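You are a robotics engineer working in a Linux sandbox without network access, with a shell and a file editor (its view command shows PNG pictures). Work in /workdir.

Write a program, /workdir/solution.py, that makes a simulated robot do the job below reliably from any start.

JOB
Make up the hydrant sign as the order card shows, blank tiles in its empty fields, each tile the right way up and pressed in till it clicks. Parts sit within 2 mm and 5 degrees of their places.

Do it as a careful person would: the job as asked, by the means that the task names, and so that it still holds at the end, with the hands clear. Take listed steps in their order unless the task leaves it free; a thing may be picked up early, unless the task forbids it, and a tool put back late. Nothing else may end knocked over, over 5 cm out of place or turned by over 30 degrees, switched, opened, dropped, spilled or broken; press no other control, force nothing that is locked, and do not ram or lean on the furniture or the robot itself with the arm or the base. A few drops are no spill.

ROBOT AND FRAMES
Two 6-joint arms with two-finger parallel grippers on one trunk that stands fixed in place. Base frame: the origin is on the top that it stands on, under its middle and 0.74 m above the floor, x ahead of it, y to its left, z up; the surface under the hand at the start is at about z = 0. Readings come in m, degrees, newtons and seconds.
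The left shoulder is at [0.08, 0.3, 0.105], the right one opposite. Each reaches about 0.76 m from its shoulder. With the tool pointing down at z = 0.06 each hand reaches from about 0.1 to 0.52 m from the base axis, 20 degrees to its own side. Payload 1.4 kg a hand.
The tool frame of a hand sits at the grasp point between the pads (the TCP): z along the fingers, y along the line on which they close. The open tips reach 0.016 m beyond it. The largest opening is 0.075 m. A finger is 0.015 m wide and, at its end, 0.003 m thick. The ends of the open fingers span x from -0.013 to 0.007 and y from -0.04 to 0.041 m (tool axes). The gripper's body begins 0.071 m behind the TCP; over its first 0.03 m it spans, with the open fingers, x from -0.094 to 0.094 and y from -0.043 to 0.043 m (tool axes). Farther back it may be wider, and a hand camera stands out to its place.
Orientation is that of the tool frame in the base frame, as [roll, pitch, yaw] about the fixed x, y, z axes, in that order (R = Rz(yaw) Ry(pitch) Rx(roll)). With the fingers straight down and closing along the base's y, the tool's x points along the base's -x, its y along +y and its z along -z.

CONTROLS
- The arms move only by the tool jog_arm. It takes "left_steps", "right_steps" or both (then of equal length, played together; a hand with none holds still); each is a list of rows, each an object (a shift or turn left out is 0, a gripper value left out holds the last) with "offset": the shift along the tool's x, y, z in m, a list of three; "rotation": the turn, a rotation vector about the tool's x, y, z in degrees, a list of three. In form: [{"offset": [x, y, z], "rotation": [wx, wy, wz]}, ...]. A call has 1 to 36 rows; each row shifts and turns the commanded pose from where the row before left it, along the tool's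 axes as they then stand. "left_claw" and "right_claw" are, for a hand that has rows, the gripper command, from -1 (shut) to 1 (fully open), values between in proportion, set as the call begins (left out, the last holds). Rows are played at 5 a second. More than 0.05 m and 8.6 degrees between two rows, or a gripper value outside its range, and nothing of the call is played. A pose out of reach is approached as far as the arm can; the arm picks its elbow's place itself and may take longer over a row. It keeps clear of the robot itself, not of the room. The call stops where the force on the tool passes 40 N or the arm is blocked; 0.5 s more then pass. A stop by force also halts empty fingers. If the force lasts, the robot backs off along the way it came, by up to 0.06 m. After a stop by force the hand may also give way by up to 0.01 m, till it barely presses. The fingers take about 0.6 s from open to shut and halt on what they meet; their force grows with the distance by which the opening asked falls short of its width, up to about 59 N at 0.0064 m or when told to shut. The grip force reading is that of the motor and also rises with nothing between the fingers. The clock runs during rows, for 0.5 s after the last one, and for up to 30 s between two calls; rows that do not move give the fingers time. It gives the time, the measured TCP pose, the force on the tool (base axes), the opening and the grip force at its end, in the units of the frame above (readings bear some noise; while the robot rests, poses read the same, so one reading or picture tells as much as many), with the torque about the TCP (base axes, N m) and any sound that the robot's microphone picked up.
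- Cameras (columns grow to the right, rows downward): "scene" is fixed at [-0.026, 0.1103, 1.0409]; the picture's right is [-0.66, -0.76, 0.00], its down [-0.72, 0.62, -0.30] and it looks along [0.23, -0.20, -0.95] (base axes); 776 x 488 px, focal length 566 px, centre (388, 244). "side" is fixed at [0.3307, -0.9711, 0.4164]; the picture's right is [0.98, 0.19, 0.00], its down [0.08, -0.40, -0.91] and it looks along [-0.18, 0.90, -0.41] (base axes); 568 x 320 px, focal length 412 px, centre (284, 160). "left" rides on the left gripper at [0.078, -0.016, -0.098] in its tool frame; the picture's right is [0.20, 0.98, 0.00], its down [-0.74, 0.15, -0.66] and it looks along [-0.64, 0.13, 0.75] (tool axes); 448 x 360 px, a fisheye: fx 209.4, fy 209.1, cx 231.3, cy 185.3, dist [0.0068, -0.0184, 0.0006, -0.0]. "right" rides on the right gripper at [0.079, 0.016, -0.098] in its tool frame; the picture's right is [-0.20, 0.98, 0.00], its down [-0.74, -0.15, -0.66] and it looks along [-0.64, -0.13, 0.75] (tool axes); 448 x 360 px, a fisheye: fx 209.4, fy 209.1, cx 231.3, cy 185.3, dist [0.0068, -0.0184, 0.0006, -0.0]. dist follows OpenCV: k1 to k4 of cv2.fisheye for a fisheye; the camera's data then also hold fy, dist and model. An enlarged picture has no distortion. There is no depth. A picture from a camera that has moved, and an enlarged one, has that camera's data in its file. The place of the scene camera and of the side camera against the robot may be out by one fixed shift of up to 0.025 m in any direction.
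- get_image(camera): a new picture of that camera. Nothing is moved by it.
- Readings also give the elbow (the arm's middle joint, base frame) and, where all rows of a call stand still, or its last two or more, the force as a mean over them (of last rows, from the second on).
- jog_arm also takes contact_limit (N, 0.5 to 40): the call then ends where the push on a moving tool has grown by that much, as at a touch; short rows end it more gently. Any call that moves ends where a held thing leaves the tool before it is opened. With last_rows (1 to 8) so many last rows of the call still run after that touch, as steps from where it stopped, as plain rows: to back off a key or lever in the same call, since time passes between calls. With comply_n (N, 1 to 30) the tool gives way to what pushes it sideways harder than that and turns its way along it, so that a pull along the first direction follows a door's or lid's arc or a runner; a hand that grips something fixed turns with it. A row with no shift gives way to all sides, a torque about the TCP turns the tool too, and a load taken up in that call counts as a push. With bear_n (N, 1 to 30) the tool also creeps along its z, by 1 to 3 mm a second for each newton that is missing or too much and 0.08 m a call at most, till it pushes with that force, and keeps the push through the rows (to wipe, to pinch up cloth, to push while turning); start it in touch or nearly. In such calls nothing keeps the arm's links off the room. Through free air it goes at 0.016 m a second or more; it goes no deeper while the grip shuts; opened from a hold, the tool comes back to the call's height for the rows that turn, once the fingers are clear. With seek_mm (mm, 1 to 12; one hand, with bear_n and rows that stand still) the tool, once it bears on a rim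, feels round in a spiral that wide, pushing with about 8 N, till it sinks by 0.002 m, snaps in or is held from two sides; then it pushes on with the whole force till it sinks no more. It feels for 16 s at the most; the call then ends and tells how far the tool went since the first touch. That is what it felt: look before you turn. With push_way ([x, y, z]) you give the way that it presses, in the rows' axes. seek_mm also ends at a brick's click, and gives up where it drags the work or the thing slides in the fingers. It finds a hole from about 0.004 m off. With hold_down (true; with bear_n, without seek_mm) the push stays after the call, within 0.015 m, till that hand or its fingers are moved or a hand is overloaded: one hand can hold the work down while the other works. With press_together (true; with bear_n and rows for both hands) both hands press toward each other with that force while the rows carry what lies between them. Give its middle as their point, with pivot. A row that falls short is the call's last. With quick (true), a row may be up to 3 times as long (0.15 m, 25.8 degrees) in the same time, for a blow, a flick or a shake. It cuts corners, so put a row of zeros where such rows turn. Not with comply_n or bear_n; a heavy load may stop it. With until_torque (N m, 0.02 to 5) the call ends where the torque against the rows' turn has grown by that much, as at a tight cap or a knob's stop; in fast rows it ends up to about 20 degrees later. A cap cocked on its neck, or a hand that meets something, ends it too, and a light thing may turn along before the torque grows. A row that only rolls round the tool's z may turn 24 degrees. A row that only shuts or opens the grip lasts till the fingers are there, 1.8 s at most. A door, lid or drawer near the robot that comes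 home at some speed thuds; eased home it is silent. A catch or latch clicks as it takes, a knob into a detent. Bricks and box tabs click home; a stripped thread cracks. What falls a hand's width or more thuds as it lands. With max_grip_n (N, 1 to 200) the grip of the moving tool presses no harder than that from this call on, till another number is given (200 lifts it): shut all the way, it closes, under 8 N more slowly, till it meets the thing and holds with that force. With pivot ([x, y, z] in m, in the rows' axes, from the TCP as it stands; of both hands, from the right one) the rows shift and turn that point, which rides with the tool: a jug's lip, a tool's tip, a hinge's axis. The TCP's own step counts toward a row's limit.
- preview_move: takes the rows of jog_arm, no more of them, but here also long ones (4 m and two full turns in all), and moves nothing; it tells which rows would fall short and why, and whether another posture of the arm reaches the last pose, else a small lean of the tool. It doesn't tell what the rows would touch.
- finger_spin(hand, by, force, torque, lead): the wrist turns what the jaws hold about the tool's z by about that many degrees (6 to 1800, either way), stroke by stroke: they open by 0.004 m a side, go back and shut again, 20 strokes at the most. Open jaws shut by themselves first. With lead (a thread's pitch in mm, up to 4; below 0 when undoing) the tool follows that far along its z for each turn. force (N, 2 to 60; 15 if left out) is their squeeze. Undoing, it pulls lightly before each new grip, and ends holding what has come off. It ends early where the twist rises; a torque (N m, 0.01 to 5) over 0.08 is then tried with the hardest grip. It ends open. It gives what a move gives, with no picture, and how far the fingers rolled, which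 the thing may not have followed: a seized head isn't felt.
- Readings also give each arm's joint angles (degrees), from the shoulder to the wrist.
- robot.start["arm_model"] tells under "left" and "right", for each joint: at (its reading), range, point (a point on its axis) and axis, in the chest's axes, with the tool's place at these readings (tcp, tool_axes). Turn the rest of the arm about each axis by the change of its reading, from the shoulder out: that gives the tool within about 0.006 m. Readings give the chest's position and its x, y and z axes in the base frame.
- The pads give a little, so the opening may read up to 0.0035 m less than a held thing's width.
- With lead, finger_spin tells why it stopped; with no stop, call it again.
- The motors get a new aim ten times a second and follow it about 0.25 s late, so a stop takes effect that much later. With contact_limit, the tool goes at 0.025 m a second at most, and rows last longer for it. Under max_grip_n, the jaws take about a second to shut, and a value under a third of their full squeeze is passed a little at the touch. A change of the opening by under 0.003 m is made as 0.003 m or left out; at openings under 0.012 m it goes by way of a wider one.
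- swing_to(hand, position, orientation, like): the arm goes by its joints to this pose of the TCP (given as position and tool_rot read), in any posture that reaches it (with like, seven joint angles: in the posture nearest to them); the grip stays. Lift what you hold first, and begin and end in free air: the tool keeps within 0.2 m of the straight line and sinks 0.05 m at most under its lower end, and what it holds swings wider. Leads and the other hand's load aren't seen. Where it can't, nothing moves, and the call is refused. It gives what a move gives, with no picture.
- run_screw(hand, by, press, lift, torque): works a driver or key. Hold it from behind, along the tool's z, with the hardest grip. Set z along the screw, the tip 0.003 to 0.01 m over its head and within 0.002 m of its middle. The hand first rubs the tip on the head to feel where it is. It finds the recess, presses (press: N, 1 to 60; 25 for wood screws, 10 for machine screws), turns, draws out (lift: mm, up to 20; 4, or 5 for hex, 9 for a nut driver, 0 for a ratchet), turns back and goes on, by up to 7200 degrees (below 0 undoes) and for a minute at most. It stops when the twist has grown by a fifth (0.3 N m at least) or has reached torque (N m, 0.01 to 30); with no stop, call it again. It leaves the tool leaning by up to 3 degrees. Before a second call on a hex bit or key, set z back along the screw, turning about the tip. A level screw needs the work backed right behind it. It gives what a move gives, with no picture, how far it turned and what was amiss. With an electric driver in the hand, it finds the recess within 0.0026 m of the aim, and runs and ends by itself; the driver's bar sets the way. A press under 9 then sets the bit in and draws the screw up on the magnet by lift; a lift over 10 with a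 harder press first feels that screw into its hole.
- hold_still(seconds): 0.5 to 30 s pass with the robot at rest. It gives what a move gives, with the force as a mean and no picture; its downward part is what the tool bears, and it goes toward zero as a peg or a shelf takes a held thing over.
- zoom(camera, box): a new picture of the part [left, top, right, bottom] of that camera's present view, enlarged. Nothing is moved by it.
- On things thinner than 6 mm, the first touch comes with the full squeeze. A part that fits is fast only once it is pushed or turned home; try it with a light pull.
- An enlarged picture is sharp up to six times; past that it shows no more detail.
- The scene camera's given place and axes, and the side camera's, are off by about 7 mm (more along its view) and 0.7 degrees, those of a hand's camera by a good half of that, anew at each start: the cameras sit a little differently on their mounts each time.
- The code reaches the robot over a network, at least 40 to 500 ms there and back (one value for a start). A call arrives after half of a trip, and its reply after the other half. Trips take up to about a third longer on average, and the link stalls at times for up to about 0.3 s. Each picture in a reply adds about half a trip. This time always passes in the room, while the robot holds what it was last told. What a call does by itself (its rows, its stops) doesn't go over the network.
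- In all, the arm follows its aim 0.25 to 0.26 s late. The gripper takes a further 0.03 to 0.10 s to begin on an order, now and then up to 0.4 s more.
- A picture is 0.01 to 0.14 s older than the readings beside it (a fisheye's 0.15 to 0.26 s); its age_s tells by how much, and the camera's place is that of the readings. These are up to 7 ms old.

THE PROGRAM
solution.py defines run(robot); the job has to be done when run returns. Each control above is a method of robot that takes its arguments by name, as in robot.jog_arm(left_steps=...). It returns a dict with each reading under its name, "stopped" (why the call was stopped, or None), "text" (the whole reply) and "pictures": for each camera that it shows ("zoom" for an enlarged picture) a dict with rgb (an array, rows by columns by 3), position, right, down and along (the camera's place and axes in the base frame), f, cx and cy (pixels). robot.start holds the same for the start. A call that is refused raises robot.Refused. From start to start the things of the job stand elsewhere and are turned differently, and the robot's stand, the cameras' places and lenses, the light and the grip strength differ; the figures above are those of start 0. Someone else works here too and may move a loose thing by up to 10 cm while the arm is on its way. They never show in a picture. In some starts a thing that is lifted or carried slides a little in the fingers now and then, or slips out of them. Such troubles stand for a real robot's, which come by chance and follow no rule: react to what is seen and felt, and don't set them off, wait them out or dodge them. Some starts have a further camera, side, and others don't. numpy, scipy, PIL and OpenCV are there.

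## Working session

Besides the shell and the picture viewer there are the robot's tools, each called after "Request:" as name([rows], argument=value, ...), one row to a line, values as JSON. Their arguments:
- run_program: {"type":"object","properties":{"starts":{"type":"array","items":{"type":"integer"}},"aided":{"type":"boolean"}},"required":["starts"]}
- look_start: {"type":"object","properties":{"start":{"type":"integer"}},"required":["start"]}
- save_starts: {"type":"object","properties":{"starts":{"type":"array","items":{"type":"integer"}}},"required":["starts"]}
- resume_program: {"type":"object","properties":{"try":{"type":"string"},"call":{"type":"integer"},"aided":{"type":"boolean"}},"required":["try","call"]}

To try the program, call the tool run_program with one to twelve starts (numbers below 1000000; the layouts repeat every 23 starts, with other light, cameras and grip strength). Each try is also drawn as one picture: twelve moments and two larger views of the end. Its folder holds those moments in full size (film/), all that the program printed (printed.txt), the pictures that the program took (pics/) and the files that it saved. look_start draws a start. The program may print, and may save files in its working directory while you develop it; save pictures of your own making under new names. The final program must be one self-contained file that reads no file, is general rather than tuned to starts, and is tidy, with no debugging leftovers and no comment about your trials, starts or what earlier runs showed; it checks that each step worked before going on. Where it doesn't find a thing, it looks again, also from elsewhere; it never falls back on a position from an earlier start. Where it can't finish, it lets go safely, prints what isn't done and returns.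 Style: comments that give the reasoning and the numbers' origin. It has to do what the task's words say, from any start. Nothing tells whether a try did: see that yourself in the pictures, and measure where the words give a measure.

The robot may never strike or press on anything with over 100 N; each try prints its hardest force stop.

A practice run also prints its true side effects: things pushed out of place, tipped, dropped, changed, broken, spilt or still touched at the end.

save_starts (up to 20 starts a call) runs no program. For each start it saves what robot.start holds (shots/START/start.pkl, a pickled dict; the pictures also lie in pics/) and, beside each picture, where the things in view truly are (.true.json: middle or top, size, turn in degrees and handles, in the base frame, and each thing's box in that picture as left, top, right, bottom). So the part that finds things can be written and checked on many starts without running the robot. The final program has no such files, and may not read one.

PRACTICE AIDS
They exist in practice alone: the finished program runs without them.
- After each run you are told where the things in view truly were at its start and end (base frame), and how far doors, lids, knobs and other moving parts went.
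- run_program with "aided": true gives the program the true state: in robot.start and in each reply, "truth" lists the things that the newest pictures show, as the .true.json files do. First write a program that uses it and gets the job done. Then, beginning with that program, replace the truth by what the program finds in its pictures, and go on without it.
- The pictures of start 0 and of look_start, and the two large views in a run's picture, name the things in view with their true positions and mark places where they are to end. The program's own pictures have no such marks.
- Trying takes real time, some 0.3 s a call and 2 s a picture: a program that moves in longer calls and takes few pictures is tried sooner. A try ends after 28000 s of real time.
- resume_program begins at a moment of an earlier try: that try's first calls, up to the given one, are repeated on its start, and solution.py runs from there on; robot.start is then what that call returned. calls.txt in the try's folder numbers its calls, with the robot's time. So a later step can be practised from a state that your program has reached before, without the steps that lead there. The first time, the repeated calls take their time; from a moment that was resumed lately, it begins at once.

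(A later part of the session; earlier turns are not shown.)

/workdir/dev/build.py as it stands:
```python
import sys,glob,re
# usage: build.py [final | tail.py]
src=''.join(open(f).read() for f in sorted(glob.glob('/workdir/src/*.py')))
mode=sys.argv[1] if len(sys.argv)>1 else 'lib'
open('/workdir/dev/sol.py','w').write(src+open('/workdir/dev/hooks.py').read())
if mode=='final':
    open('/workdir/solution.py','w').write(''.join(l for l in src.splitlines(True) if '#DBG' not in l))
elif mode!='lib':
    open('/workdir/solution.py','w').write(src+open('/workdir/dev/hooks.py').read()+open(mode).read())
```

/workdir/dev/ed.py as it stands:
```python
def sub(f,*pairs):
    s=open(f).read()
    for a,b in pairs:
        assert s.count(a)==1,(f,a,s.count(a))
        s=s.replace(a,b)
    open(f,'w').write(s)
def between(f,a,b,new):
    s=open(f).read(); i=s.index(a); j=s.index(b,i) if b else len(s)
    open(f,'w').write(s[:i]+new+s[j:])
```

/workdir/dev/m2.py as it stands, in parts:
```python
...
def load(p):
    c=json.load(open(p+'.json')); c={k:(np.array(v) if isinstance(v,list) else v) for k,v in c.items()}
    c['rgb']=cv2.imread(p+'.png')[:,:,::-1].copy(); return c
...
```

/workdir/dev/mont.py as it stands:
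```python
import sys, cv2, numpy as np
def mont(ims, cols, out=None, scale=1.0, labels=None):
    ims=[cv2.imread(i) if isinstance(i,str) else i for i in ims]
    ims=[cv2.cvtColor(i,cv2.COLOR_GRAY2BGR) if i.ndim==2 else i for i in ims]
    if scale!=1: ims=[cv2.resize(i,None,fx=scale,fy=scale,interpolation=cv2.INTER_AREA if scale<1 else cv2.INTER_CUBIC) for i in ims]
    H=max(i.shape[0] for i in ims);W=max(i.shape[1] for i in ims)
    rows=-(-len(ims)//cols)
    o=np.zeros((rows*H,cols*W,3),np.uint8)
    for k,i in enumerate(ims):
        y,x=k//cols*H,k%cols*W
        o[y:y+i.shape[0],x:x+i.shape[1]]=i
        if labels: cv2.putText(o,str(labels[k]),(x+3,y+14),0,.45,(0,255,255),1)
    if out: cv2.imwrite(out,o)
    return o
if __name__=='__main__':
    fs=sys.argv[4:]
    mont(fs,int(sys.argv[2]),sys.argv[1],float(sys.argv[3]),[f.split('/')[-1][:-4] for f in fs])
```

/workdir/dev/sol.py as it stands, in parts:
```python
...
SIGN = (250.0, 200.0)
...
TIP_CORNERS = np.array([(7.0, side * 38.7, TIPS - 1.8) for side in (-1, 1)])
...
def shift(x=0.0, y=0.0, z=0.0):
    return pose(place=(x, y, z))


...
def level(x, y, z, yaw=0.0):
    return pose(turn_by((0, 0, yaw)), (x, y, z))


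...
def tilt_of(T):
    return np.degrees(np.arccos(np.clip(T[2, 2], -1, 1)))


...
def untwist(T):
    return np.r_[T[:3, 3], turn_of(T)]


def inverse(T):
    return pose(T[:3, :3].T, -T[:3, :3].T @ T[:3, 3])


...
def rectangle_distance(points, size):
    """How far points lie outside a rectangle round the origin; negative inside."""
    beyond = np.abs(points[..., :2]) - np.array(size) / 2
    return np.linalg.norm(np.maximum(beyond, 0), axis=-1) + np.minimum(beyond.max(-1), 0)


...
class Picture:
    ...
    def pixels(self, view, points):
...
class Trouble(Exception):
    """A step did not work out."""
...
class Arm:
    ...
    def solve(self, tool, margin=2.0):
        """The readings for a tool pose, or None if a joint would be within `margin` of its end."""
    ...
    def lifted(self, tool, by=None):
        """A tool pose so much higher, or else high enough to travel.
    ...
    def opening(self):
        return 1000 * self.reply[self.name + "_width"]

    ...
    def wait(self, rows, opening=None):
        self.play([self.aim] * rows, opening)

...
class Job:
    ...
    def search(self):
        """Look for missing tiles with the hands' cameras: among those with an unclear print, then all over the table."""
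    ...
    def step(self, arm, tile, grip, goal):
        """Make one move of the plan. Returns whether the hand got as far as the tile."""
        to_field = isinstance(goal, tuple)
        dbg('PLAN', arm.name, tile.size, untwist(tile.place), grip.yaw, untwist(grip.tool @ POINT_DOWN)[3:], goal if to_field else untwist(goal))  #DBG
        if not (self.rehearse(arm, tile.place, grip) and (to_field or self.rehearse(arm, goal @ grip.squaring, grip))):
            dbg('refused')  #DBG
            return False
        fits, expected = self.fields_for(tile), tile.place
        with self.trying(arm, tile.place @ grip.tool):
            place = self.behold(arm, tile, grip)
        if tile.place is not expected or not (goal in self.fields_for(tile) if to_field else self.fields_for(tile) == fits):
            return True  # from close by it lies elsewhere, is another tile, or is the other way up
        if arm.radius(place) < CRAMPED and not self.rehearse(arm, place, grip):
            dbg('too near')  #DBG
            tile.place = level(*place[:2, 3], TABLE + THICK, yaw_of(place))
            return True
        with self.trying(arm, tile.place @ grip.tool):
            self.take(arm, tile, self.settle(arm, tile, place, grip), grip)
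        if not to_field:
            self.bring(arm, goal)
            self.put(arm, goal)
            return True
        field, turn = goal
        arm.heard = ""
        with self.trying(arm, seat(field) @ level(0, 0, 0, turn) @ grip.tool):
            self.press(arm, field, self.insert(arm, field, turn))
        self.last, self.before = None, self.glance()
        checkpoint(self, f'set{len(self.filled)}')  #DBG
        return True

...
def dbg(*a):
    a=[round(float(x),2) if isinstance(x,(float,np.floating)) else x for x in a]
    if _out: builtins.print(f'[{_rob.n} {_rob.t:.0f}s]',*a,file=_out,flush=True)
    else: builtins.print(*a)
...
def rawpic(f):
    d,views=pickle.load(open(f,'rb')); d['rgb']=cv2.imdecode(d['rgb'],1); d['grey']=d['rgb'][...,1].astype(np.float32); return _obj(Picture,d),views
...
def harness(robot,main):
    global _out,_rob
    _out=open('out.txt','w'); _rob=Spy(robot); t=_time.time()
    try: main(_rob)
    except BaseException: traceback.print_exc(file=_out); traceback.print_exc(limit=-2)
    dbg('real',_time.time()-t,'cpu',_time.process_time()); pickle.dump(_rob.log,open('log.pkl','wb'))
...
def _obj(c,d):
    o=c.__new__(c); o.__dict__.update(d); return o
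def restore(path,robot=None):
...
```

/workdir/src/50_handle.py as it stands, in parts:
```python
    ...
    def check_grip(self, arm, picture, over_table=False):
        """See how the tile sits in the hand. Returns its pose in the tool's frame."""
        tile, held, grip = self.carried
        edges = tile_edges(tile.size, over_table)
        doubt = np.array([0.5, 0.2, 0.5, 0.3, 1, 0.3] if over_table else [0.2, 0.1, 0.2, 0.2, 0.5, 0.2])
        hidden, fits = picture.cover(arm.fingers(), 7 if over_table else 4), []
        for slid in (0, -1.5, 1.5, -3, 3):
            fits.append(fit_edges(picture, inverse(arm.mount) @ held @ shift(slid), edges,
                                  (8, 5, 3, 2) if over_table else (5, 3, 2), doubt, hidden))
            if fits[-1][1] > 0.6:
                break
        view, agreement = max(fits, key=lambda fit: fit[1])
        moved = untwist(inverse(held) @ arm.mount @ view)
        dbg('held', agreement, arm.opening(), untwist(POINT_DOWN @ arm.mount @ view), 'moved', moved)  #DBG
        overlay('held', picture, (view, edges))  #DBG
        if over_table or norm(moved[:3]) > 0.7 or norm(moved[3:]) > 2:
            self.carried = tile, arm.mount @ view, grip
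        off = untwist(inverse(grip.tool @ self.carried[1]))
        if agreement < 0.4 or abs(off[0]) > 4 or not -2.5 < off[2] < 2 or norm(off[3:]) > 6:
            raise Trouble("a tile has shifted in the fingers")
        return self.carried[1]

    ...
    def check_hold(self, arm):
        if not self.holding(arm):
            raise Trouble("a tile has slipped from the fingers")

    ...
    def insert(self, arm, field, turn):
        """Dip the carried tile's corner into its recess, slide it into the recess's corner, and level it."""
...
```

```bash
cd /workdir && cat > /tmp/e6.py <<'E'
import sys; sys.path.insert(0,'dev')
from ed import *
sub('src/50_handle.py',
('''            if fits[-1][1] > 0.6:
''','''            if fits[-1][1] > (0.6 if over_table else 0.35):  # over the sign it is white on white
'''),
('if agreement < 0.4 or abs(off[0])','if agreement < 0.35 or abs(off[0])'))
E
python3 /tmp/e6.py; cat > dev/xdrop.py <<'E'
class Enough(BaseException): pass
_bring=Job.bring; _ff=framed_fields; _state={'n':0,'drops':0}
def bring(self,arm,place):
    to_sign=rectangle_distance(place[:3,3],SIGN)<0
    if to_sign: _state['n']+=1
    if to_sign and _state['n']%2==0:
        if _state['drops']>=5: raise Trouble('x') if False else Enough()
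        _state['drops']+=1
        rng=np.random.default_rng(int(abs(place[0,3]*7+self.robot.t*10)))
        for _ in range(20):
            p=shift(*rng.uniform(-60,60,2))@place@level(0,0,0,rng.uniform(-25,25))
            if arm.solve(arm.lifted(p@inverse(self.carried[1]))) is not None: break
        _bring(self,arm,p); dbg('TESTDROP',self.carried[0].size,untwist(p))
        arm.wait(3,arm.opening()+12); arm.wait(4,0); self.check_hold(arm)
    _bring(self,arm,place)
Job.bring=bring
def framed_fields(picture):
    v=_ff(picture)
    return [x for x in v if tilt_of(picture.camera@x)>=15] if picture.width==776 and picture.focal[0]<700 else v
main=run
def run(robot): harness(robot,main)
E
python3 dev/build.py dev/xdrop.py
```

```text
(no output)
```

Request:
run_program(starts=[3,4,5,7])

```text
start 3: the program ran to its end; ended at 3439 s after 1966 calls; force stops 2, the hardest at 42 N; side effects: sign tile9 is still touched; picture: runs/027_start3/film.png
truly, at the start (base frame, m): letter tile middle [0.238, -0.259, 0.005], turned -117.0 degrees; digit tile middle [0.173, 0.267, 0.005], turned -89.0 degrees; digit tile middle [0.449, -0.203, 0.005], turned -37.0 degrees; digit tile middle [0.19, 0.152, 0.005], turned -111.0 degrees; number tile middle [0.416, -0.308, 0.005], turned -6.0 degrees; digit tile middle [0.396, -0.377, 0.005], turned 51.0 degrees; digit tile middle [0.291, 0.17, 0.005], turned -81.0 degrees; comma tile middle [0.35, 0.309, 0.005], turned -83.0 degrees; digit tile middle [0.327, -0.256, 0.005], turned -88.0 degrees; blank tile middle [0.345, -0.206, 0.005], turned -95.0 degrees; blank tile middle [0.405, 0.228, 0.005], turned -72.0 degrees; narrow blank tile middle [0.15, -0.186, 0.005], turned -166.0 degrees; blank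 tile middle [0.169, 0.208, 0.005], turned -54.0 degrees; blank tile middle [0.447, 0.163, 0.005], turned -128.0 degrees; digit tile middle [0.318, 0.263, 0.005], turned -105.0 degrees; comma tile middle [0.198, -0.425, 0.005], turned 34.0 degrees
truly, at the end (base frame, m): 
Traceback (most recent call last):
  File "solution.py", line 742, in look
    picture = Picture(self.robot.zoom(camera=self.name, box=box)["pictures"]["zoom"])
                      ~~~~~~~~~~~~~~~^^^^^^^^^^^^^^^^^^^^^^^^^^^
  File "solution.py", line 1697, in call
    if _time.time()-s.t0>2900: raise KeyboardInterrupt('watchdog')
                               ^^^^^^^^^^^^^^^^^^^^^^^^^^^^^^^^^^^
KeyboardInterrupt: watchdog

start 4: the program ran to its end; ended at 1091 s after 691 calls; force stops 0; side effects: sign tile6 is still touched; picture: runs/027_start4/film.png
truly, at the start (base frame, m): letter tile middle [0.227, -0.325, 0.005], turned -113.0 degrees; digit tile middle [0.238, 0.236, 0.005], turned -73.0 degrees; digit tile middle [0.359, -0.257, 0.005], turned -70.0 degrees; digit tile middle [0.173, 0.08, 0.005], turned -81.0 degrees; number tile middle [0.447, -0.415, 0.005], turned -67.0 degrees; digit tile middle [0.315, -0.415, 0.005], turned -118.0 degrees; digit tile middle [0.276, 0.126, 0.005], turned -84.0 degrees; comma tile middle [0.298, 0.266, 0.005], turned -99.0 degrees; digit tile middle [0.414, -0.347, 0.005], turned -130.0 degrees; blank tile middle [0.146, -0.16, 0.005], turned 65.0 degrees; blank tile middle [0.456, 0.198, 0.005], turned -115.0 degrees; narrow blank tile middle [0.29, -0.299, 0.005], turned -135.0 degrees; blank tile middle [0.245, 0.17, 0.005], turned -90.0 degrees; blank tile middle [0.379, 0.255, 0.005], turned -91.0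 degrees; digit tile middle [0.38, 0.18, 0.005], turned -100.0 degrees; comma tile middle [0.305, -0.499, 0.005], turned 62.0 degrees
truly, at the end (base frame, m): letter tile middle [0.374, 0.017, 0.017], turned -90.0 degrees; digit tile middle [0.374, -0.02, 0.017], turned -90.0 degrees; digit tile middle [0.16, -0.084, 0.005], turned -91.0 degrees; digit tile middle [0.173, 0.08, 0.005], turned -81.0 degrees; number tile middle [0.447, -0.415, 0.005], turned -67.0 degrees; digit tile middle [0.313, -0.415, 0.042], turned -119.0 degrees; digit tile middle [0.315, -0.009, 0.017], turned -91.0 degrees; comma tile middle [0.315, -0.03, 0.017], turned -91.0 degrees; digit tile middle [0.414, -0.347, 0.005], turned -130.0 degrees; blank tile middle [0.361, -0.261, 0.005], turned 89.0 degrees; blank tile middle [0.315, -0.158, 0.017], turned -90.0 degrees; narrow blank tile middle [0.315, -0.138, 0.017], turned 90.0 degrees; blank tile middle [0.304, -0.27, 0.005], turned -89.0 degrees; blank tile middle [0.26, 0.115, 0.005], turned -45.0 degrees; digit tile middle [0.38, 0.18, 0.005], turned -100.0 degrees; comma tile middle [0.305, -0.499, 0.005], turned 62.0 degrees
Traceback (most recent call last):
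  File "solution.py", line 1335, in insert
    self.bring(arm, tipped(field, ways[0], BACK, 0) @ upright)
    ~~~~~~~~~~^^^^^^^^^^^^^^^^^^^^^^^^^^^^^^^^^^^^^^^^^^^^^^^^
  File "solution.py", line 1741, in bring
    if _state['drops']>=5: raise Trouble('x') if False else Enough()
                           ^^^^^^^^^^^^^^^^^^^^^^^^^^^^^^^^^^^^^^^^^
<run_path>.Enough

start 5: the program ran to its end; ended at 1300 s after 700 calls; force stops 0; side effects: sign tile5 is still touched; picture: runs/027_start5/film.png
truly, at the start (base frame, m): letter tile middle [0.087, -0.141, 0.005], turned 157.0 degrees; digit tile middle [0.302, 0.272, 0.005], turned -104.0 degrees; digit tile middle [0.421, -0.223, 0.005], turned -50.0 degrees; digit tile middle [0.19, 0.164, 0.005], turned -76.0 degrees; number tile middle [0.435, -0.289, 0.005], turned -163.0 degrees; digit tile middle [0.399, -0.394, 0.005], turned 31.0 degrees; digit tile middle [0.325, 0.173, 0.005], turned -88.0 degrees; digit tile middle [0.303, -0.31, 0.005], turned -113.0 degrees; blank tile middle [0.278, -0.238, 0.005], turned -128.0 degrees; blank tile middle [0.456, 0.22, 0.005], turned -71.0 degrees; narrow blank tile middle [0.188, -0.236, 0.005], turned -12.0 degrees; blank tile middle [0.142, 0.219, 0.005], turned -103.0 degrees; blank tile middle [0.281, 0.325, 0.005], turned -92.0 degrees; digit tile middle [0.385, 0.252, 0.005], turned -109.0 degrees; comma tile middle [0.301, -0.374, 0.005], turned -156.0 degrees; digit tile middle [0.426, 0.154, 0.005], turned -111.0 degrees
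truly, at the end (base frame, m): letter tile middle [0.265, 0.203, 0.005], turned 90.0 degrees; digit tile middle [0.374, 0.03, 0.017], turned -90.0 degrees; digit tile middle [0.374, 0.002, 0.017], turned -90.0 degrees; digit tile middle [0.374, -0.025, 0.017], turned -90.0 degrees; number tile middle [0.433, -0.29, 0.041], turned -163.0 degrees; digit tile middle [0.399, -0.394, 0.005], turned 31.0 degrees; digit tile middle [0.315, 0.041, 0.017], turned -90.0 degrees; comma tile middle [0.117, 0.365, 0.005], turned 139.0 degrees; digit tile middle [0.315, -0.001, 0.017], turned -90.0 degrees; blank tile middle [0.278, -0.238, 0.005], turned -128.0 degrees; blank tile middle [0.456, 0.22, 0.005], turned -71.0 degrees; narrow blank tile middle [0.172, -0.06, 0.005], turned 91.0 degrees; blank tile middle [0.142, 0.219, 0.005], turned -103.0 degrees; blank tile middle [0.281, 0.325, 0.005], turned -92.0 degrees; digit tile middle [0.385, 0.252, 0.005], turned -109.0 degrees; comma tile middle [0.315, 0.02, 0.017], turned -90.0 degrees
Traceback (most recent call last):
  File "solution.py", line 1335, in insert
    self.bring(arm, tipped(field, ways[0], BACK, 0) @ upright)
    ~~~~~~~~~~^^^^^^^^^^^^^^^^^^^^^^^^^^^^^^^^^^^^^^^^^^^^^^^^
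  File "solution.py", line 1741, in bring
    if _state['drops']>=5: raise Trouble('x') if False else Enough()
                           ^^^^^^^^^^^^^^^^^^^^^^^^^^^^^^^^^^^^^^^^^
<run_path>.Enough

start 7: the program ran to its end; ended at 3638 s after 2022 calls; force stops 0; side effects: none; picture: runs/027_start7/film.png
truly, at the start (base frame, m): letter tile middle [0.181, -0.228, 0.005], turned -73.0 degrees; digit tile middle [0.315, 0.275, 0.005], turned -70.0 degrees; digit tile middle [0.412, -0.248, 0.005], turned -103.0 degrees; digit tile middle [0.181, 0.149, 0.005], turned -100.0 degrees; number tile middle [0.38, -0.393, 0.005], turned -37.0 degrees; digit tile middle [0.194, -0.301, 0.005], turned -106.0 degrees; digit tile middle [0.281, 0.159, 0.005], turned -85.0 degrees; comma tile middle [0.354, 0.333, 0.005], turned -81.0 degrees; digit tile middle [0.245, -0.243, 0.005], turned -93.0 degrees; blank tile middle [0.339, -0.244, 0.005], turned -89.0 degrees; blank tile middle [0.407, 0.235, 0.005], turned -110.0 degrees; narrow blank tile middle [0.243, -0.2, 0.005], turned -92.0 degrees; blank tile middle [0.162, 0.214, 0.005], turned -75.0 degrees; blank tile middle [0.483, 0.302, 0.005], turned -127.0 degrees; digit tile middle [0.344, 0.218, 0.005], turned -114.0 degrees; comma tile middle [0.279, -0.432, 0.005], turned 86.0 degrees
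truly, at the end (base frame, m): letter tile middle [0.178, -0.229, 0.005], turned -73.0 degrees; digit tile middle [0.374, 0.03, 0.017], turned -89.0 degrees; digit tile middle [0.386, -0.255, 0.005], turned -84.0 degrees; digit tile middle [0.181, 0.149, 0.005], turned -100.0 degrees; number tile middle [0.38, -0.393, 0.005], turned -37.0 degrees; digit tile middle [0.194, -0.301, 0.005], turned -106.0 degrees; digit tile middle [0.281, 0.159, 0.005], turned -85.0 degrees; comma tile middle [0.263, -0.034, 0.017], turned -90.0 degrees; digit tile middle [0.245, -0.243, 0.005], turned -93.0 degrees; blank tile middle [0.331, -0.245, 0.005], turned -88.0 degrees; blank tile middle [0.407, 0.235, 0.005], turned -110.0 degrees; narrow blank tile middle [0.204, -0.203, 0.005], turned -116.0 degrees; blank tile middle [0.162, 0.214, 0.005], turned -75.0 degrees; blank tile middle [0.155, 0.038, 0.005], turned 153.0 degrees; digit tile middle [0.263, -0.013, 0.017], turned -90.0 degrees; comma tile middle [0.279, -0.432, 0.005], turned 86.0 degrees
Traceback (most recent call last):
  File "solution.py", line 674, in swing
    self.reply = self.robot.swing_to(
                 ~~~~~~~~~~~~~~~~~~~^
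  File "solution.py", line 1697, in call
    if _time.time()-s.t0>2900: raise KeyboardInterrupt('watchdog')
                               ^^^^^^^^^^^^^^^^^^^^^^^^^^^^^^^^^^^
KeyboardInterrupt: watchdog
```

```bash
cd /workdir; for s in 3 4 5 7; do echo "== $s"; grep -E "TESTDROP|STRAY|FETCH| down |TROUBLE| sign |stopped|checkpoint set" runs/027_start$s/out.txt | sed -E 's/ +/ /g; s/\[([0-9]+) [0-9]+s\]/\1/; s/checkpoint //; s/\.[0-9]+ ?\]/]/g' | cut -c1-110 | head -48; done
```

```text
== 3
22 sign 1.0 [316.04 -28.86 33.16 -0.63 0.23 -90] [316.39 -50.06 16.3 -0. -0. -91]
150 set1
167 TESTDROP (12.0, 38.0) [-37.74 -20.54 11.02 -2.54 10.73 8]
169 TROUBLE a tile has slipped from the fingers
182 STRAY 0.98 [-32.78 -15.86 9. 0. 0. 145] {15}
184 FETCH left 3 0 [0. 0. 0.]
187 down [-0.34 0.46 -1. -0.06 -0.22 0]
244 set2
262 TESTDROP (25.0, 38.0) [-10.6 -97.9 11.15 -2.53 -5.5 -17]
264 TROUBLE a tile has slipped from the fingers
277 STRAY 0.3 [ -23.09 -108.58 5.37 30.65 -2.74 8] {16}
468 STRAY 0.3 [ -23.2 -108.56 5.37 30.65 -2.76 7] {16}
503 set3
521 TESTDROP (25.0, 38.0) [ 12.08 -114.86 11.15 7.68 5.31 177]
523 TROUBLE a tile has slipped from the fingers
536 STRAY 0.39 [ 39.07 -115.11 -3.65 9.17 -11.78 102] {16}
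625 STRAY 0.39 [ 39.08 -115.33 -3.62 9.53 -11.77 105] {16}
627 FETCH right 3 180 [-31.53 4.15 162]
630 down [-1.4 0.06 -3.73 -0.35 0.33 0]
632 TROUBLE a tile has slipped from the fingers
645 STRAY 0.39 [ 13.33 -118.93 1.79 22.35 -4.5 16] {16}
734 STRAY 0.4 [ 13.34 -118.99 1.79 22.35 -4.49 16] {16}
736 FETCH right 3 0 [0. 0. 0.]
739 down [ 0.78 -1.22 -5.44 0.13 0.34 -0]
741 TROUBLE a tile has slipped from the fingers
754 STRAY 0.42 [ 13.18 -118.81 1.83 23.01 -2.86 15] {16}
843 STRAY 0.41 [ 13.2 -118.82 1.83 23.02 -2.8 16] {16}
845 FETCH left 3 180 [ 0. 0. 180.]
848 down [-1.81 1.22 -7.48 -0.04 -0.53 0]
850 TROUBLE a tile has slipped from the fingers
863 STRAY 0.41 [ 13.14 -118.72 1.83 23.01 -2.86 15] {16}
952 STRAY 0.42 [ 13.14 -118.74 1.83 23.01 -2.86 15] {16}
954 FETCH left 3 180 [ 23.49 -0. 178]
957 down [ 0.85 2.88 -8.34 0.23 -0.41 -0]
959 TROUBLE a tile has slipped from the fingers
972 STRAY 0.41 [ 13.11 -118.74 1.83 23. -2.89 15] {16}
1061 STRAY 0.41 [ 13.1 -118.72 1.83 23. -2.89 15] {16}
1063 FETCH right 3 0 [ 0. 22. 0.]
1066 down [-0.49 -2. -7.68 -0.01 0.63 -0]
1067 * jog_arm {'stopped': 'stopped in row 1 (right hand): the force on the tool passed its limit at 40 N (the
1121 * jog_arm {'stopped': 'stopped in row 2 (right hand): the force on the tool passed its limit at 42 N (the
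1123 TROUBLE a tile does not snap in
1136 STRAY 0.94 [-34.52 -55.36 6.1 0. 0. -0] {16}
1138 FETCH right -1 0 [ 0. 0. 15.]
1141 down [-0.08 1.39 -0.05 -0.55 0.24 -0]
1261 STRAY 0.36 [ 13.83 -118.96 1.78 24.85 2.96 13] {16}
1263 FETCH right 3 0 [0. 0. 0.]
1266 down [-0.04 -1.82 -6.29 0.02 0.38 -0]
== 4
22 sign 1.0 [327.45 -51.49 28.71 0.72 -0.02 -90] [317.46 -78.61 16.3 0. 0. -87]
142 set1
159 TESTDROP (25.0, 38.0) [-99.69 11.13 11.15 -2.31 5.62 21]
161 TROUBLE a tile has slipped from the fingers
174 STRAY 0.96 [-98.96 21.78 9. 0. 0. 34] {6}
176 FETCH right 3 0 [0. 0. 0.]
179 down [ 0.11 -0.05 -0.77 -0.04 -0.47 0]
235 set2
259 TESTDROP (25.0, 38.0) [ 6.42 30.37 11.15 -4.1 -4.46 18]
261 TROUBLE a tile has slipped from the fingers
274 STRAY 0.98 [ 7.29 16.64 9. 0. 0. 16] {2}
276 FETCH right 3 0 [0. 0. 0.]
279 down [-0.66 -0.59 -2.4 0.18 -0.34 0]
336 set3
350 TESTDROP (25.0, 38.0) [ 71.76 32.41 11.15 -7.83 -3.11 -156]
352 TROUBLE a tile has slipped from the fingers
366 STRAY 0.98 [71.83 40.74 9. 0. 0. 34] {13}
368 FETCH right 3 0 [0. 0. 0.]
372 down [-0.58 -1.22 -0.15 0.18 -0.16 -0]
450 set4
490 TESTDROP (25.0, 38.0) [-48.8 11. 11.15 5.87 5.98 155]
492 TROUBLE a tile has slipped from the fingers
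505 STRAY 0.95 [-44.43 9.72 14. 0. 0. 153] {0}
507 FETCH left 3 0 [0. 0. 0.]
510 down [ 0.11 -0.3 -0.47 0.11 0.01 0]
563 set5
580 TESTDROP (25.0, 38.0) [61.98 2.42 11.15 -4.12 -4.44 19. ]
582 TROUBLE a tile has slipped from the fingers
595 STRAY 0.83 [ 48.81 -3.54 10.73 -3.06 -15.02 13. ] {13}
597 FETCH right 3 180 [ 23.49 -0. 178]
600 down [ 0.78 -2.01 2.05 0.58 0.23 -0]
679 set6
== 5
22 sign 1.0 [324.92 -24.35 45.26 0.21 -0.07 -89] [310.44 -15.7 16.3 -0. -0. -91]
155 set1
179 TESTDROP (25.0, 38.0) [-108.63 94.55 11.15 6.25 5.86 160]
181 TROUBLE a tile has slipped from the fingers
194 STRAY 0.95 [-101.52 91.58 9. 0. 0. 162] {0}
196 FETCH left 3 0 [0. 0. 0.]
200 down [ 0.67 -0.72 3.03 0.01 -0.17 0]
252 set2
300 TESTDROP (12.0, 38.0) [ 41.19 21.67 11.02 -16.08 -3.84 -171]
302 TROUBLE a tile has slipped from the fingers
314 STRAY 0.95 [32.48 12.39 9. 0. 0. 44] {11}
316 FETCH right 3 0 [0. 0. 0.]
320 down [-0.81 -0.09 0.28 0.11 0.03 -0]
371 set3
385 TESTDROP (12.0, 38.0) [ 16.45 -8.53 11.02 -15.24 -1.48 -155]
387 TROUBLE a tile has slipped from the fingers
399 STRAY 0.86 [ 19.5 -12.95 8. 0.16 9.37 177] {15}
401 FETCH right 1 90 [-17.26 17.26 88]
404 down [-0.17 -0.51 -0.35 0.16 -0.11 -0]
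511 set4
531 TESTDROP (25.0, 38.0) [-13. -21.05 11.15 -4.31 4.29 -23]
533 TROUBLE a tile has slipped from the fingers
545 STRAY 0.98 [-12.7 -27.33 9. 0. 0. 161] {6}
547 FETCH left 3 0 [0. 0. 0.]
550 down [-0.51 -0.26 -1.9 -0.21 -0.16 -0]
601 set5
615 TESTDROP (25.0, 38.0) [-35.85 -8.36 11.15 -7.92 4.7 174]
617 TROUBLE a tile has slipped from the fingers
629 STRAY 0.87 [-37.01 -5.23 14. 0. 0. 174] {8}
631 FETCH left 3 0 [0. 0. 0.]
634 down [-0.29 0.22 -0.39 -0.34 -0.25 -0]
685 set6
== 7
22 sign 1.0 [317.28 -23.08 32.72 -0.16 -0.38 -90] [313.7 -39.16 16.3 -0. -0. -93]
140 set1
157 TESTDROP (12.0, 38.0) [-67.54 -55.99 11.02 -4.1 10.23 -8]
159 TROUBLE a tile has slipped from the fingers
172 STRAY 0.91 [-68.77 -56.96 9. 0. 0. 20] {15}
174 FETCH right 3 0 [0. 0. 0.]
177 down [-1.31 0.58 -8.23 0.2 -0.56 0]
179 TROUBLE a tile has slipped from the fingers
192 STRAY 0.98 [-63.92 -42.66 9. 0. 0. 2] {15}
194 FETCH right 3 0 [0. 0. 0.]
197 down [ 0.32 0.92 -8.02 -0.02 -0.06 -0. ]
260 set2
278 TESTDROP (25.0, 38.0) [ 47.35 -102.98 11.15 6.91 -5.63 -168]
280 TROUBLE a tile has slipped from the fingers
293 STRAY 0.31 [ 37.43 -111.27 4.04 29.02 0.99 -3] {16}
483 STRAY 0.3 [ 37.46 -111.33 4.02 1.78 -43.93 170] {16, 5}
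517 set3
531 TESTDROP (25.0, 38.0) [-78.79 -90.07 11.15 -2.3 5.62 22]
533 TROUBLE a tile has slipped from the fingers
546 STRAY 0.88 [-82.4 -87.95 9. 0. 0. 18] {16, 5}
548 FETCH right 3 0 [0. 0. 0.]
551 down [ 0.18 1.33 -8.32 0.5 0.41 -0]
697 STRAY 0.09 [-78.34 -91.42 9. 0. 0. -0] {16, 5}
733 TROUBLE the fingers do not settle beside a tile
746 STRAY 0.24 [ 42.07 -116.53 2.23 2.22 -37.63 170] {16, 5}
860 STRAY 0.24 [ 42.07 -116.53 2.23 2.22 -37.63 170] {16, 5}
896 TROUBLE the fingers do not settle beside a tile
910 STRAY 0.24 [ 42.07 -116.52 2.23 2.21 -37.63 170] {16, 5}
1029 STRAY 0.24 [ 42.07 -116.52 2.23 2.21 -37.63 170] {16, 5}
1067 TROUBLE a tile has gone from under the hand
1081 STRAY 0.24 [ 42.07 -116.53 2.23 2.21 -37.62 170] {16, 5}
1191 STRAY 0.24 [ 42.07 -116.53 2.23 2.2 -37.62 170] {16, 5}
1237 TROUBLE the fingers do not settle beside a tile
1250 STRAY 0.17 [ -85.35 -89.78 9. -0. -0. -179] {16, 5}
1360 STRAY 0.18 [ -87.52 -89.8 9. -0. -0. -179] {16, 5}
1418 TROUBLE the fingers do not settle beside a tile
1431 STRAY 0.29 [152.94 -92.98 -2.69 9.29 10.72 80] {16, 5}
1542 STRAY 0.29 [152.94 -93. -2.69 9.29 10.72 80] {16, 5}
1578 TROUBLE the fingers do not settle beside a tile
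1592 STRAY 0.29 [152.94 -93. -2.69 9.29 10.72 80] {16, 5}
1698 STRAY 0.29 [152.95 -92.93 -2.69 9.29 10.72 80] {16, 5}
1755 TROUBLE the fingers do not settle beside a tile
1768 STRAY 0.3 [ 156.54 -112.18 -3.77 9.66 6.24 65] {16, 5}
1879 STRAY 0.31 [ 156.56 -112.22 -3.77 9.67 6.2 65] {16, 5}
1915 TROUBLE the fingers do not settle beside a tile
1929 STRAY 0.3 [ 156.53 -112.27 -3.77 9.68 6.2 65] {16, 5}
```

```bash
cd /workdir && cat > dev/t28.py <<'E'
from sol import *
import glob
ims=[]
for run,n in (('3',277),('3',536),('3',645),('7',293),('7',746),('7',1929)):
    job,_=restore(glob.glob(f'runs/027_start{run}/c*prep.pkl')[0])
    p,v=rawpic(f'runs/027_start{run}/r{n:04d}_stray.pkl')
    u=p.pixels(job.scene_view,np.array([[20,-118,0.]]))[0].astype(int)
    im=cv2.getRectSubPix(p.rgb[...,::-1].copy(),(150,150),tuple(map(float,u)))
    ims.append(cv2.resize(im,None,fx=2.4,fy=2.4,interpolation=cv2.INTER_CUBIC))
cv2.imwrite('/tmp/m.png',np.vstack([np.hstack(ims[:3]),np.hstack(ims[3:])]))
E
python3 dev/t28.py; ls runs/027_start7 | grep -E "o0(71|72|73).*jpg" | tr '\n' ' '; python3 dev/mont.py /tmp/m2.png 3 0.7 $(ls runs/027_start7/o07[0-3]*_{tiles,near}.jpg | head -3)
```

```text
o0712_near.jpg o0715_near.jpg o0718_near.jpg o0721_near.jpg o0724_near.jpg o0727_near.jpg o0730_near.jpg o0733_near.jpg o0737_survey.jpg o0738_survey.jpg o0739_survey.jpg 
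```

View /tmp/m.png

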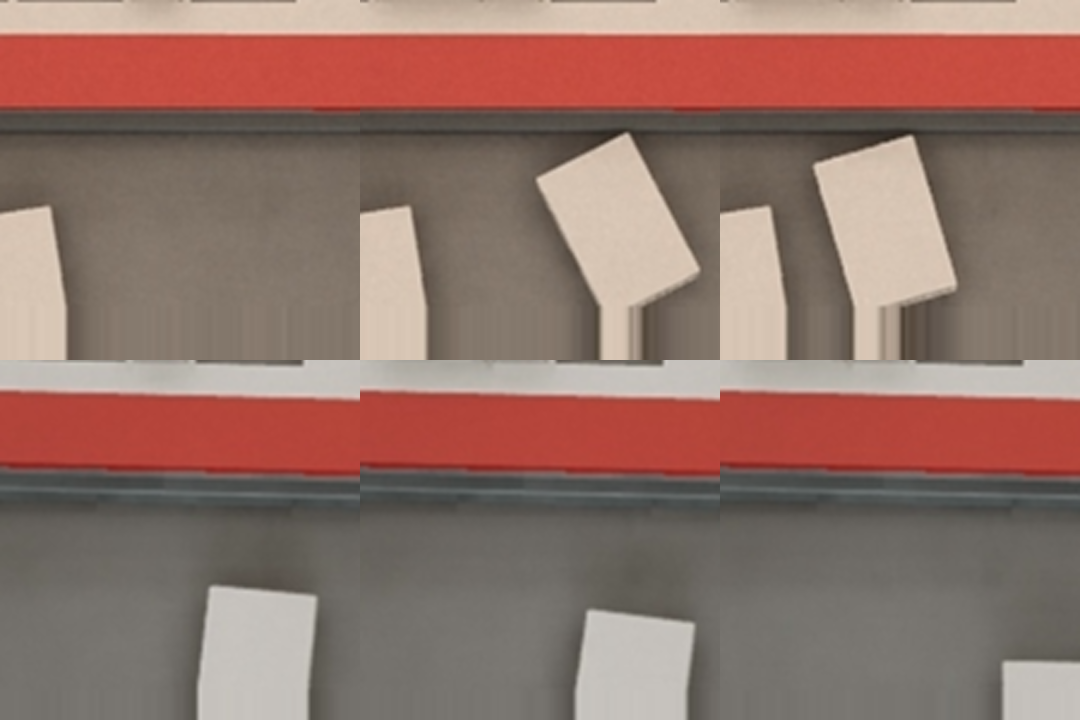

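View /tmp/m2.png

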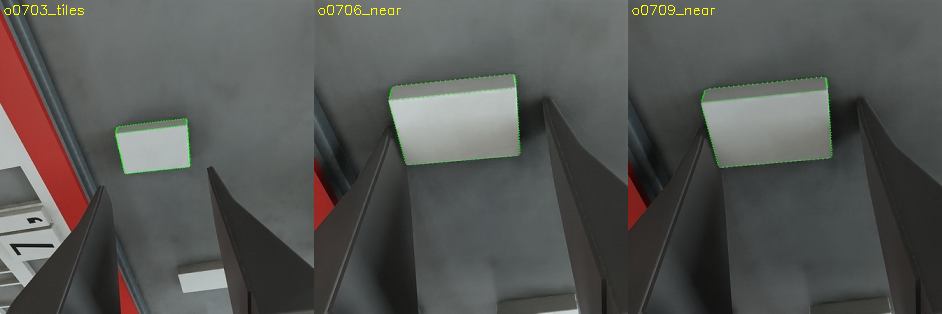

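```bash
cd /workdir && grep -l "left the tool" runs/*/out.txt; grep -h "left the tool" runs/026*/out.txt | cut -c1-300; python3 - <<'E'
import pickle,glob
for f in sorted(glob.glob('runs/0[12][0-9]_start*/log.pkl')):
    if f.startswith('runs/027'): continue
    log=pickle.load(open(f,'rb'))
    for i,(n,name,kw,r) in enumerate(log):
        if r.get('stopped') and 'left the tool' in str(r['stopped']):
            side='left' if 'left hand' in r['stopped'] else 'right'
            print(f,n)
            for m,nm,k,rr in log[i-4:i+1]:
                if side+'_position' in rr: print('    ',m,nm,rr['time_s'],rr[side+'_position'],rr[side+'_width'])
E
ls -d runs/0[12]*_start* | wc -l; grep -l "set5" runs/0[12]*_start*/out.txt | tr '\n' ' '
```

```text
runs/017_start1/out.txt
runs/020_start1/out.txt
runs/020_start19/out.txt
runs/026_start16/out.txt
[507 811s]    * jog_arm {'stopped': 'stopped in row 6 (left hand): the held thing left the tool; the commanded pose is now the measured one', 'stopped in row 6 (left hand)': 'the held thing left the tool; the commanded pose is now the measured one'}
runs/017_start1/log.pkl 265
     262 jog_arm 452.4 [0.1294, -0.0107, 0.0235] 0.0367
     263 jog_arm 454.5 [0.1295, -0.0129, 0.0531] 0.0367
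     265 jog_arm 458.2 [0.2638, -0.2339, 0.0581] 0.0035
runs/020_start1/log.pkl 762
     758 jog_arm 1304.8 [0.4775, 0.0249, 0.0229] 0.0478
     760 jog_arm 1307.3 [0.4775, 0.0249, 0.023] 0.024
     761 jog_arm 1309.5 [0.4757, 0.0252, 0.0624] 0.0238
     762 jog_arm 1314.2 [0.3979, 0.0605, 0.0679] 0.0
runs/020_start19/log.pkl 472
     469 jog_arm 677.7 [0.2361, 0.0368, 0.0218] 0.0485
     471 jog_arm 679.5 [0.236, 0.0369, 0.0215] 0.037
     472 jog_arm 681.3 [0.2357, 0.0352, 0.0509] 0.0
runs/026_start16/log.pkl 507
     503 jog_arm 804.4 [0.17, -0.1016, 0.0457] 0.04
     504 jog_arm 807.1 [0.1676, -0.1023, 0.0258] 0.04
     506 jog_arm 809.1 [0.1673, -0.1023, 0.0254] 0.024
     507 jog_arm 810.8 [0.1679, -0.1, 0.0548] 0.0
52
runs/017_start0/out.txt runs/017_start1/out.txt runs/017_start3/out.txt runs/019_start0/out.txt runs/019_start1/out.txt runs/020_start0/out.txt runs/020_start1/out.txt runs/020_start13/out.txt runs/020_start19/out.txt runs/021_start0/out.txt runs/021_start19/out.txt runs/021_start6/out.txt runs/023_start0/out.txt runs/023_start13/out.txt runs/023_start19/out.txt runs/023_start6/out.txt runs/024_start0/out.txt runs/024_start16/out.txt runs/024_start6/out.txt runs/025_start10/out.txt runs/025_start14/out.txt runs/025_start16/out.txt runs/025_start9/out.txt runs/026_start10/out.txt runs/026_start11/out.txt runs/026_start16/out.txt runs/026_start2/out.txt runs/026_start20/out.txt runs/026_start9/out.txt runs/027_start4/out.txt runs/027_start5/out.txt 
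```

```bash
cd /workdir && grep -E "^\[(177|197|551) " runs/027_start7/out.txt | cut -c1-260; grep -E "right cal" runs/027_start7/out.txt | tail -1 | cut -c1-200;  grep -E " locate | touch " runs/027_start7/out.txt | head -4 | cut -c1-150; python3 - <<'E'
import pickle
log=pickle.load(open('runs/027_start7/log.pkl','rb'))
for n,name,kw,r in log:
    if 175<=n<=179 or 196<=n<=199: print(n,name,[r.get(k) for k in('right_position','right_wrist_force','right_width')])
E
python3 dev/mont.py /tmp/m.png 2 0.8 runs/027_start7/o0172_stray.jpg runs/027_start7/o0192_stray.jpg
```

```text
[177 318s] creep [ 68.28  34.81  73.34  66.48  89.42 -43.57] move [-0.08  1.32  4.74 -5.8   0.21 -0.53] used [-0.    0.54  0.48 -0.36  0.18 -0.3 ] lag [-0.08  1.27  1.31 -1.38  0.43 -0.45] miss [-1.31  0.58 -8.23  0.2  -0.56  0.07]
[177 318s] down [-1.31  0.58 -8.23  0.2  -0.56  0.07]
[197 357s] creep [ 64.53  37.35  69.16  68.33  89.58 -29.66] move [ 0.18  1.22  4.96 -6.14  0.05 -0.02] used [ 0.3   0.83  0.77 -0.58  0.   -0.  ] lag [ 0.23  1.32  1.82 -2.07  0.05 -0.06] miss [ 0.31  0.92 -8.03 -0.02 -0.06 -0.  ]
[197 357s] down [ 0.32  0.92 -8.02 -0.02 -0.06 -0.  ]
[551 1040s] creep [ 72.5   35.33  72.12  67.26  89.39 -36.96] move [ 0.13  1.36  5.06 -6.24  0.25 -0.33] used [ 0.3   1.03  0.94 -0.71  0.18 -0.36] lag [-0.1   1.54  1.95 -2.26 -0.46 -0.58] miss [ 0.18  1.33 -8.32  0.5   0.41 -0.18]
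[551 1040s] down [ 0.18  1.33 -8.32  0.5   0.41 -0.18]
[86 140s] right cal [ -1.52   0.86   5.79   0.37  -0.35  -0.09   2.89   9.54  -0.45   3.11  -4.06 291.86 -18.55  18.47 -87.8 ] rms 4.01
[126 218s] locate 1.0 1 [ 1.02 -0.35  0.72  0.12  0.26  0.11] F [0.34 0.37 0.15]
[128 225s] locate 1.0 1 [ 2.13 -1.66  1.46  0.71  0.2  -0.14] F [5.55 4.44 5.8 ]
[133 234s] locate 1.0 1 [ 1.03  0.96  1.26 -0.02 -0.13 -0.17] F [0.61 0.59 4.9 ]
[133 234s] touch [ 2.1  -0.62  1.14]
175 jog_arm [[0.2379, 0.0702, 0.0589], [-1.3, -3.7, -1.0], 0.049]
176 swing_to [[0.2394, 0.0731, 0.06], [-1.4, -1.0, -1.0], 0.049]
177 jog_arm [[0.24, 0.0743, 0.0387], [0.1, 2.9, 6.8], 0.049]
178 jog_arm [[0.2387, 0.0734, 0.0382], [-0.8, 1.1, 5.1], 0.0]
179 jog_arm [[0.2387, 0.0729, 0.0519], [0.5, -1.3, -0.7], 0.0]
196 swing_to [[0.2573, 0.0664, 0.0599], [-0.3, -2.4, -0.6], 0.0494]
197 jog_arm [[0.2561, 0.068, 0.0375], [2.0, 2.5, 9.1], 0.0494]
198 jog_arm [[0.2549, 0.0675, 0.0373], [0.4, 0.8, 7.0], 0.0372]
199 jog_arm [[0.2547, 0.0647, 0.0478], [0.2, -0.1, 0.4], 0.0372]
```

View /tmp/m.png

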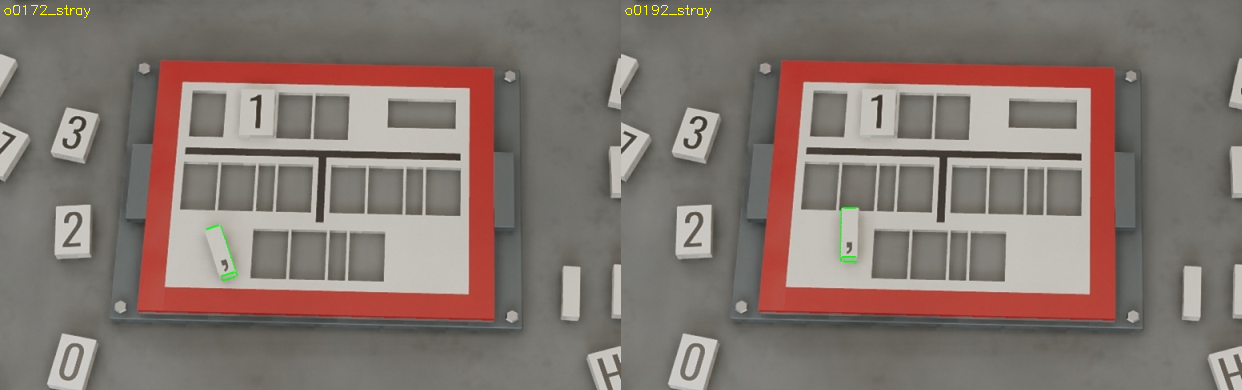

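```bash
cd /workdir && grep -E "right (cal|sight)| tips " runs/027_start7/out.txt | sed -n '7,40p' | sed -E 's/ +/ /g' | cut -c1-170 | grep -v "cal" ; for f in runs/02[2-7]_start*/out.txt; do for a in left right; do grep "$a cal" $f | tail -1 | awk '{printf "%s ",$NF}'; done; done; cat > dev/t29.py <<'E'
from sol import *
import sys
ims=[]
for f in sys.argv[1:]:
    d,b,px,mount,given=pickle.load(open(f,'rb')); p=_obj(Picture,d) if False else None
    p=Picture.__new__(Picture); p.__dict__.update(d)
    im=cv2.cvtColor(np.clip(b,0,255).astype(np.uint8),cv2.COLOR_GRAY2BGR)
    for u in px: cv2.circle(im,tuple(np.round(u).astype(int).tolist()),2,(0,0,255),-1)
    for u in p.pixels(inverse(given),TIP_CORNERS): cv2.circle(im,tuple(np.round(u).astype(int).tolist()),2,(0,255,0),-1)
    ims.append(im)
cv2.imwrite('/tmp/m.png',np.hstack(ims))
E
python3 dev/t29.py runs/027_start7/tips_right.pkl runs/027_start7/tips_left.pkl
```

```text
[66 112s] right sight 0.85 [44.84 26.83 79.64 73.4 89.72 0.85]
[66 112s] tips [0.35 0.01 0.03 0.4 ]
[70 118s] right sight 1.0 [42.32 22.6 89.03 64.99 89.77 44.81]
[70 118s] tips [0. 0. 0.13 0.41]
[74 125s] right sight 1.0 [ 42.72 24.38 88.57 62.3 89.91 -43.48]
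[74 125s] tips [0.37 1.46 0.07 0.55]
[78 130s] right sight 1.0 [ 49.48 37.01 68.01 69.92 89.67 -37.42]
[78 130s] tips [0.28 1.73 0.11 0.48]
[82 135s] right sight 1.0 [ 63.61 36.56 70.67 69.13 89.4 -23.96]
[82 135s] tips [0.42 1.47 0.08 0.69]
[86 140s] right sight 1.0 [ 54.47 12.97 103.87 59.1 89.53 -32.49]
[86 140s] tips [0.14 0.82 0.12 1.11]
0.85 0.7 6.73 0.77 0.81 1.13 0.76 1.11 1.06 2.73 1.07 0.99 1.87 0.66 1.2 0.69 1.03 0.59 1.03 0.76 0.73 0.72 0.74 0.84 1.61 0.57 0.92 0.74 1.2 0.93 0.73 0.78 1.1 0.71 0.93 0.75 1.11 0.92 1.27 0.65 1.09 0.73 0.85 1.02 1.12 0.95 0.73 0.84 1.04 0.82 1.29 0.67 1.0 0.81 0.68 1.66 1.04 1.04 0.93 4.01 
```

View /tmp/m.png

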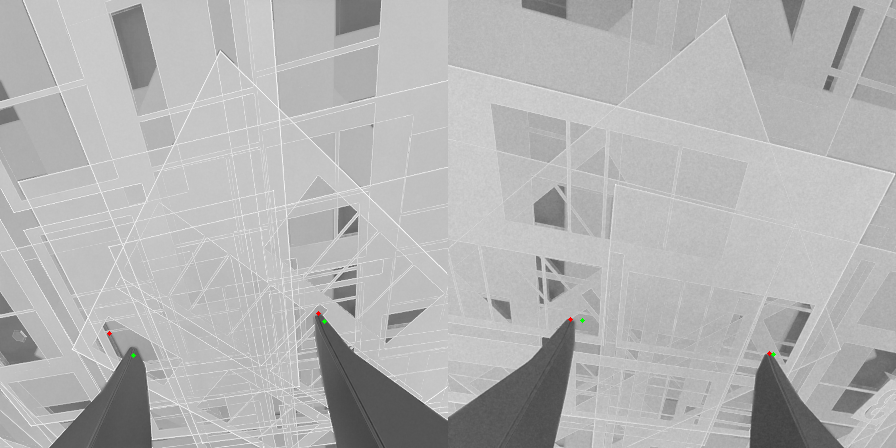

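```bash
cd /workdir && cat > dev/t30.py <<'E'
from sol import *
import glob,re
for f in sorted(glob.glob('runs/02[2-7]_start*/out.txt')):
    L=open(f).read().splitlines()
    for a in ('left','right'):
        c=[l for l in L if a+' cal' in l]; s=[float(l.split()[4]) for l in L if a+' sight' in l]
        r=[float(l.split()[-1]) for l in c]
        v=np.array(re.search(r'cal \[(.*?)\]',c[-1])[1].split(),float)
        d,b,px,mount,given=pickle.load(open(f[:-7]+f'tips_{a}.pkl','rb')); p=_obj(Picture,d)
        e=px-p.pixels(inverse(given),TIP_CORNERS)
        if r[-1]>1.2 or r[-1]-r[-2]>.12 or len(s)!=6 or np.abs(v[8:11]).max()>1: print(f[5:16],a,len(s),len(c)-1,r[-2:],v[5:11],(e[0]-e[1]).round(1))
E
python3 dev/t30.py
```

```text
Traceback (most recent call last):
  File "/workdir/dev/t30.py", line 9, in <module>
    d,b,px,mount,given=pickle.load(open(f[:-7]+f'tips_{a}.pkl','rb')); p=_obj(Picture,d)
                                                                         ^^^^
NameError: name '_obj' is not defined
```

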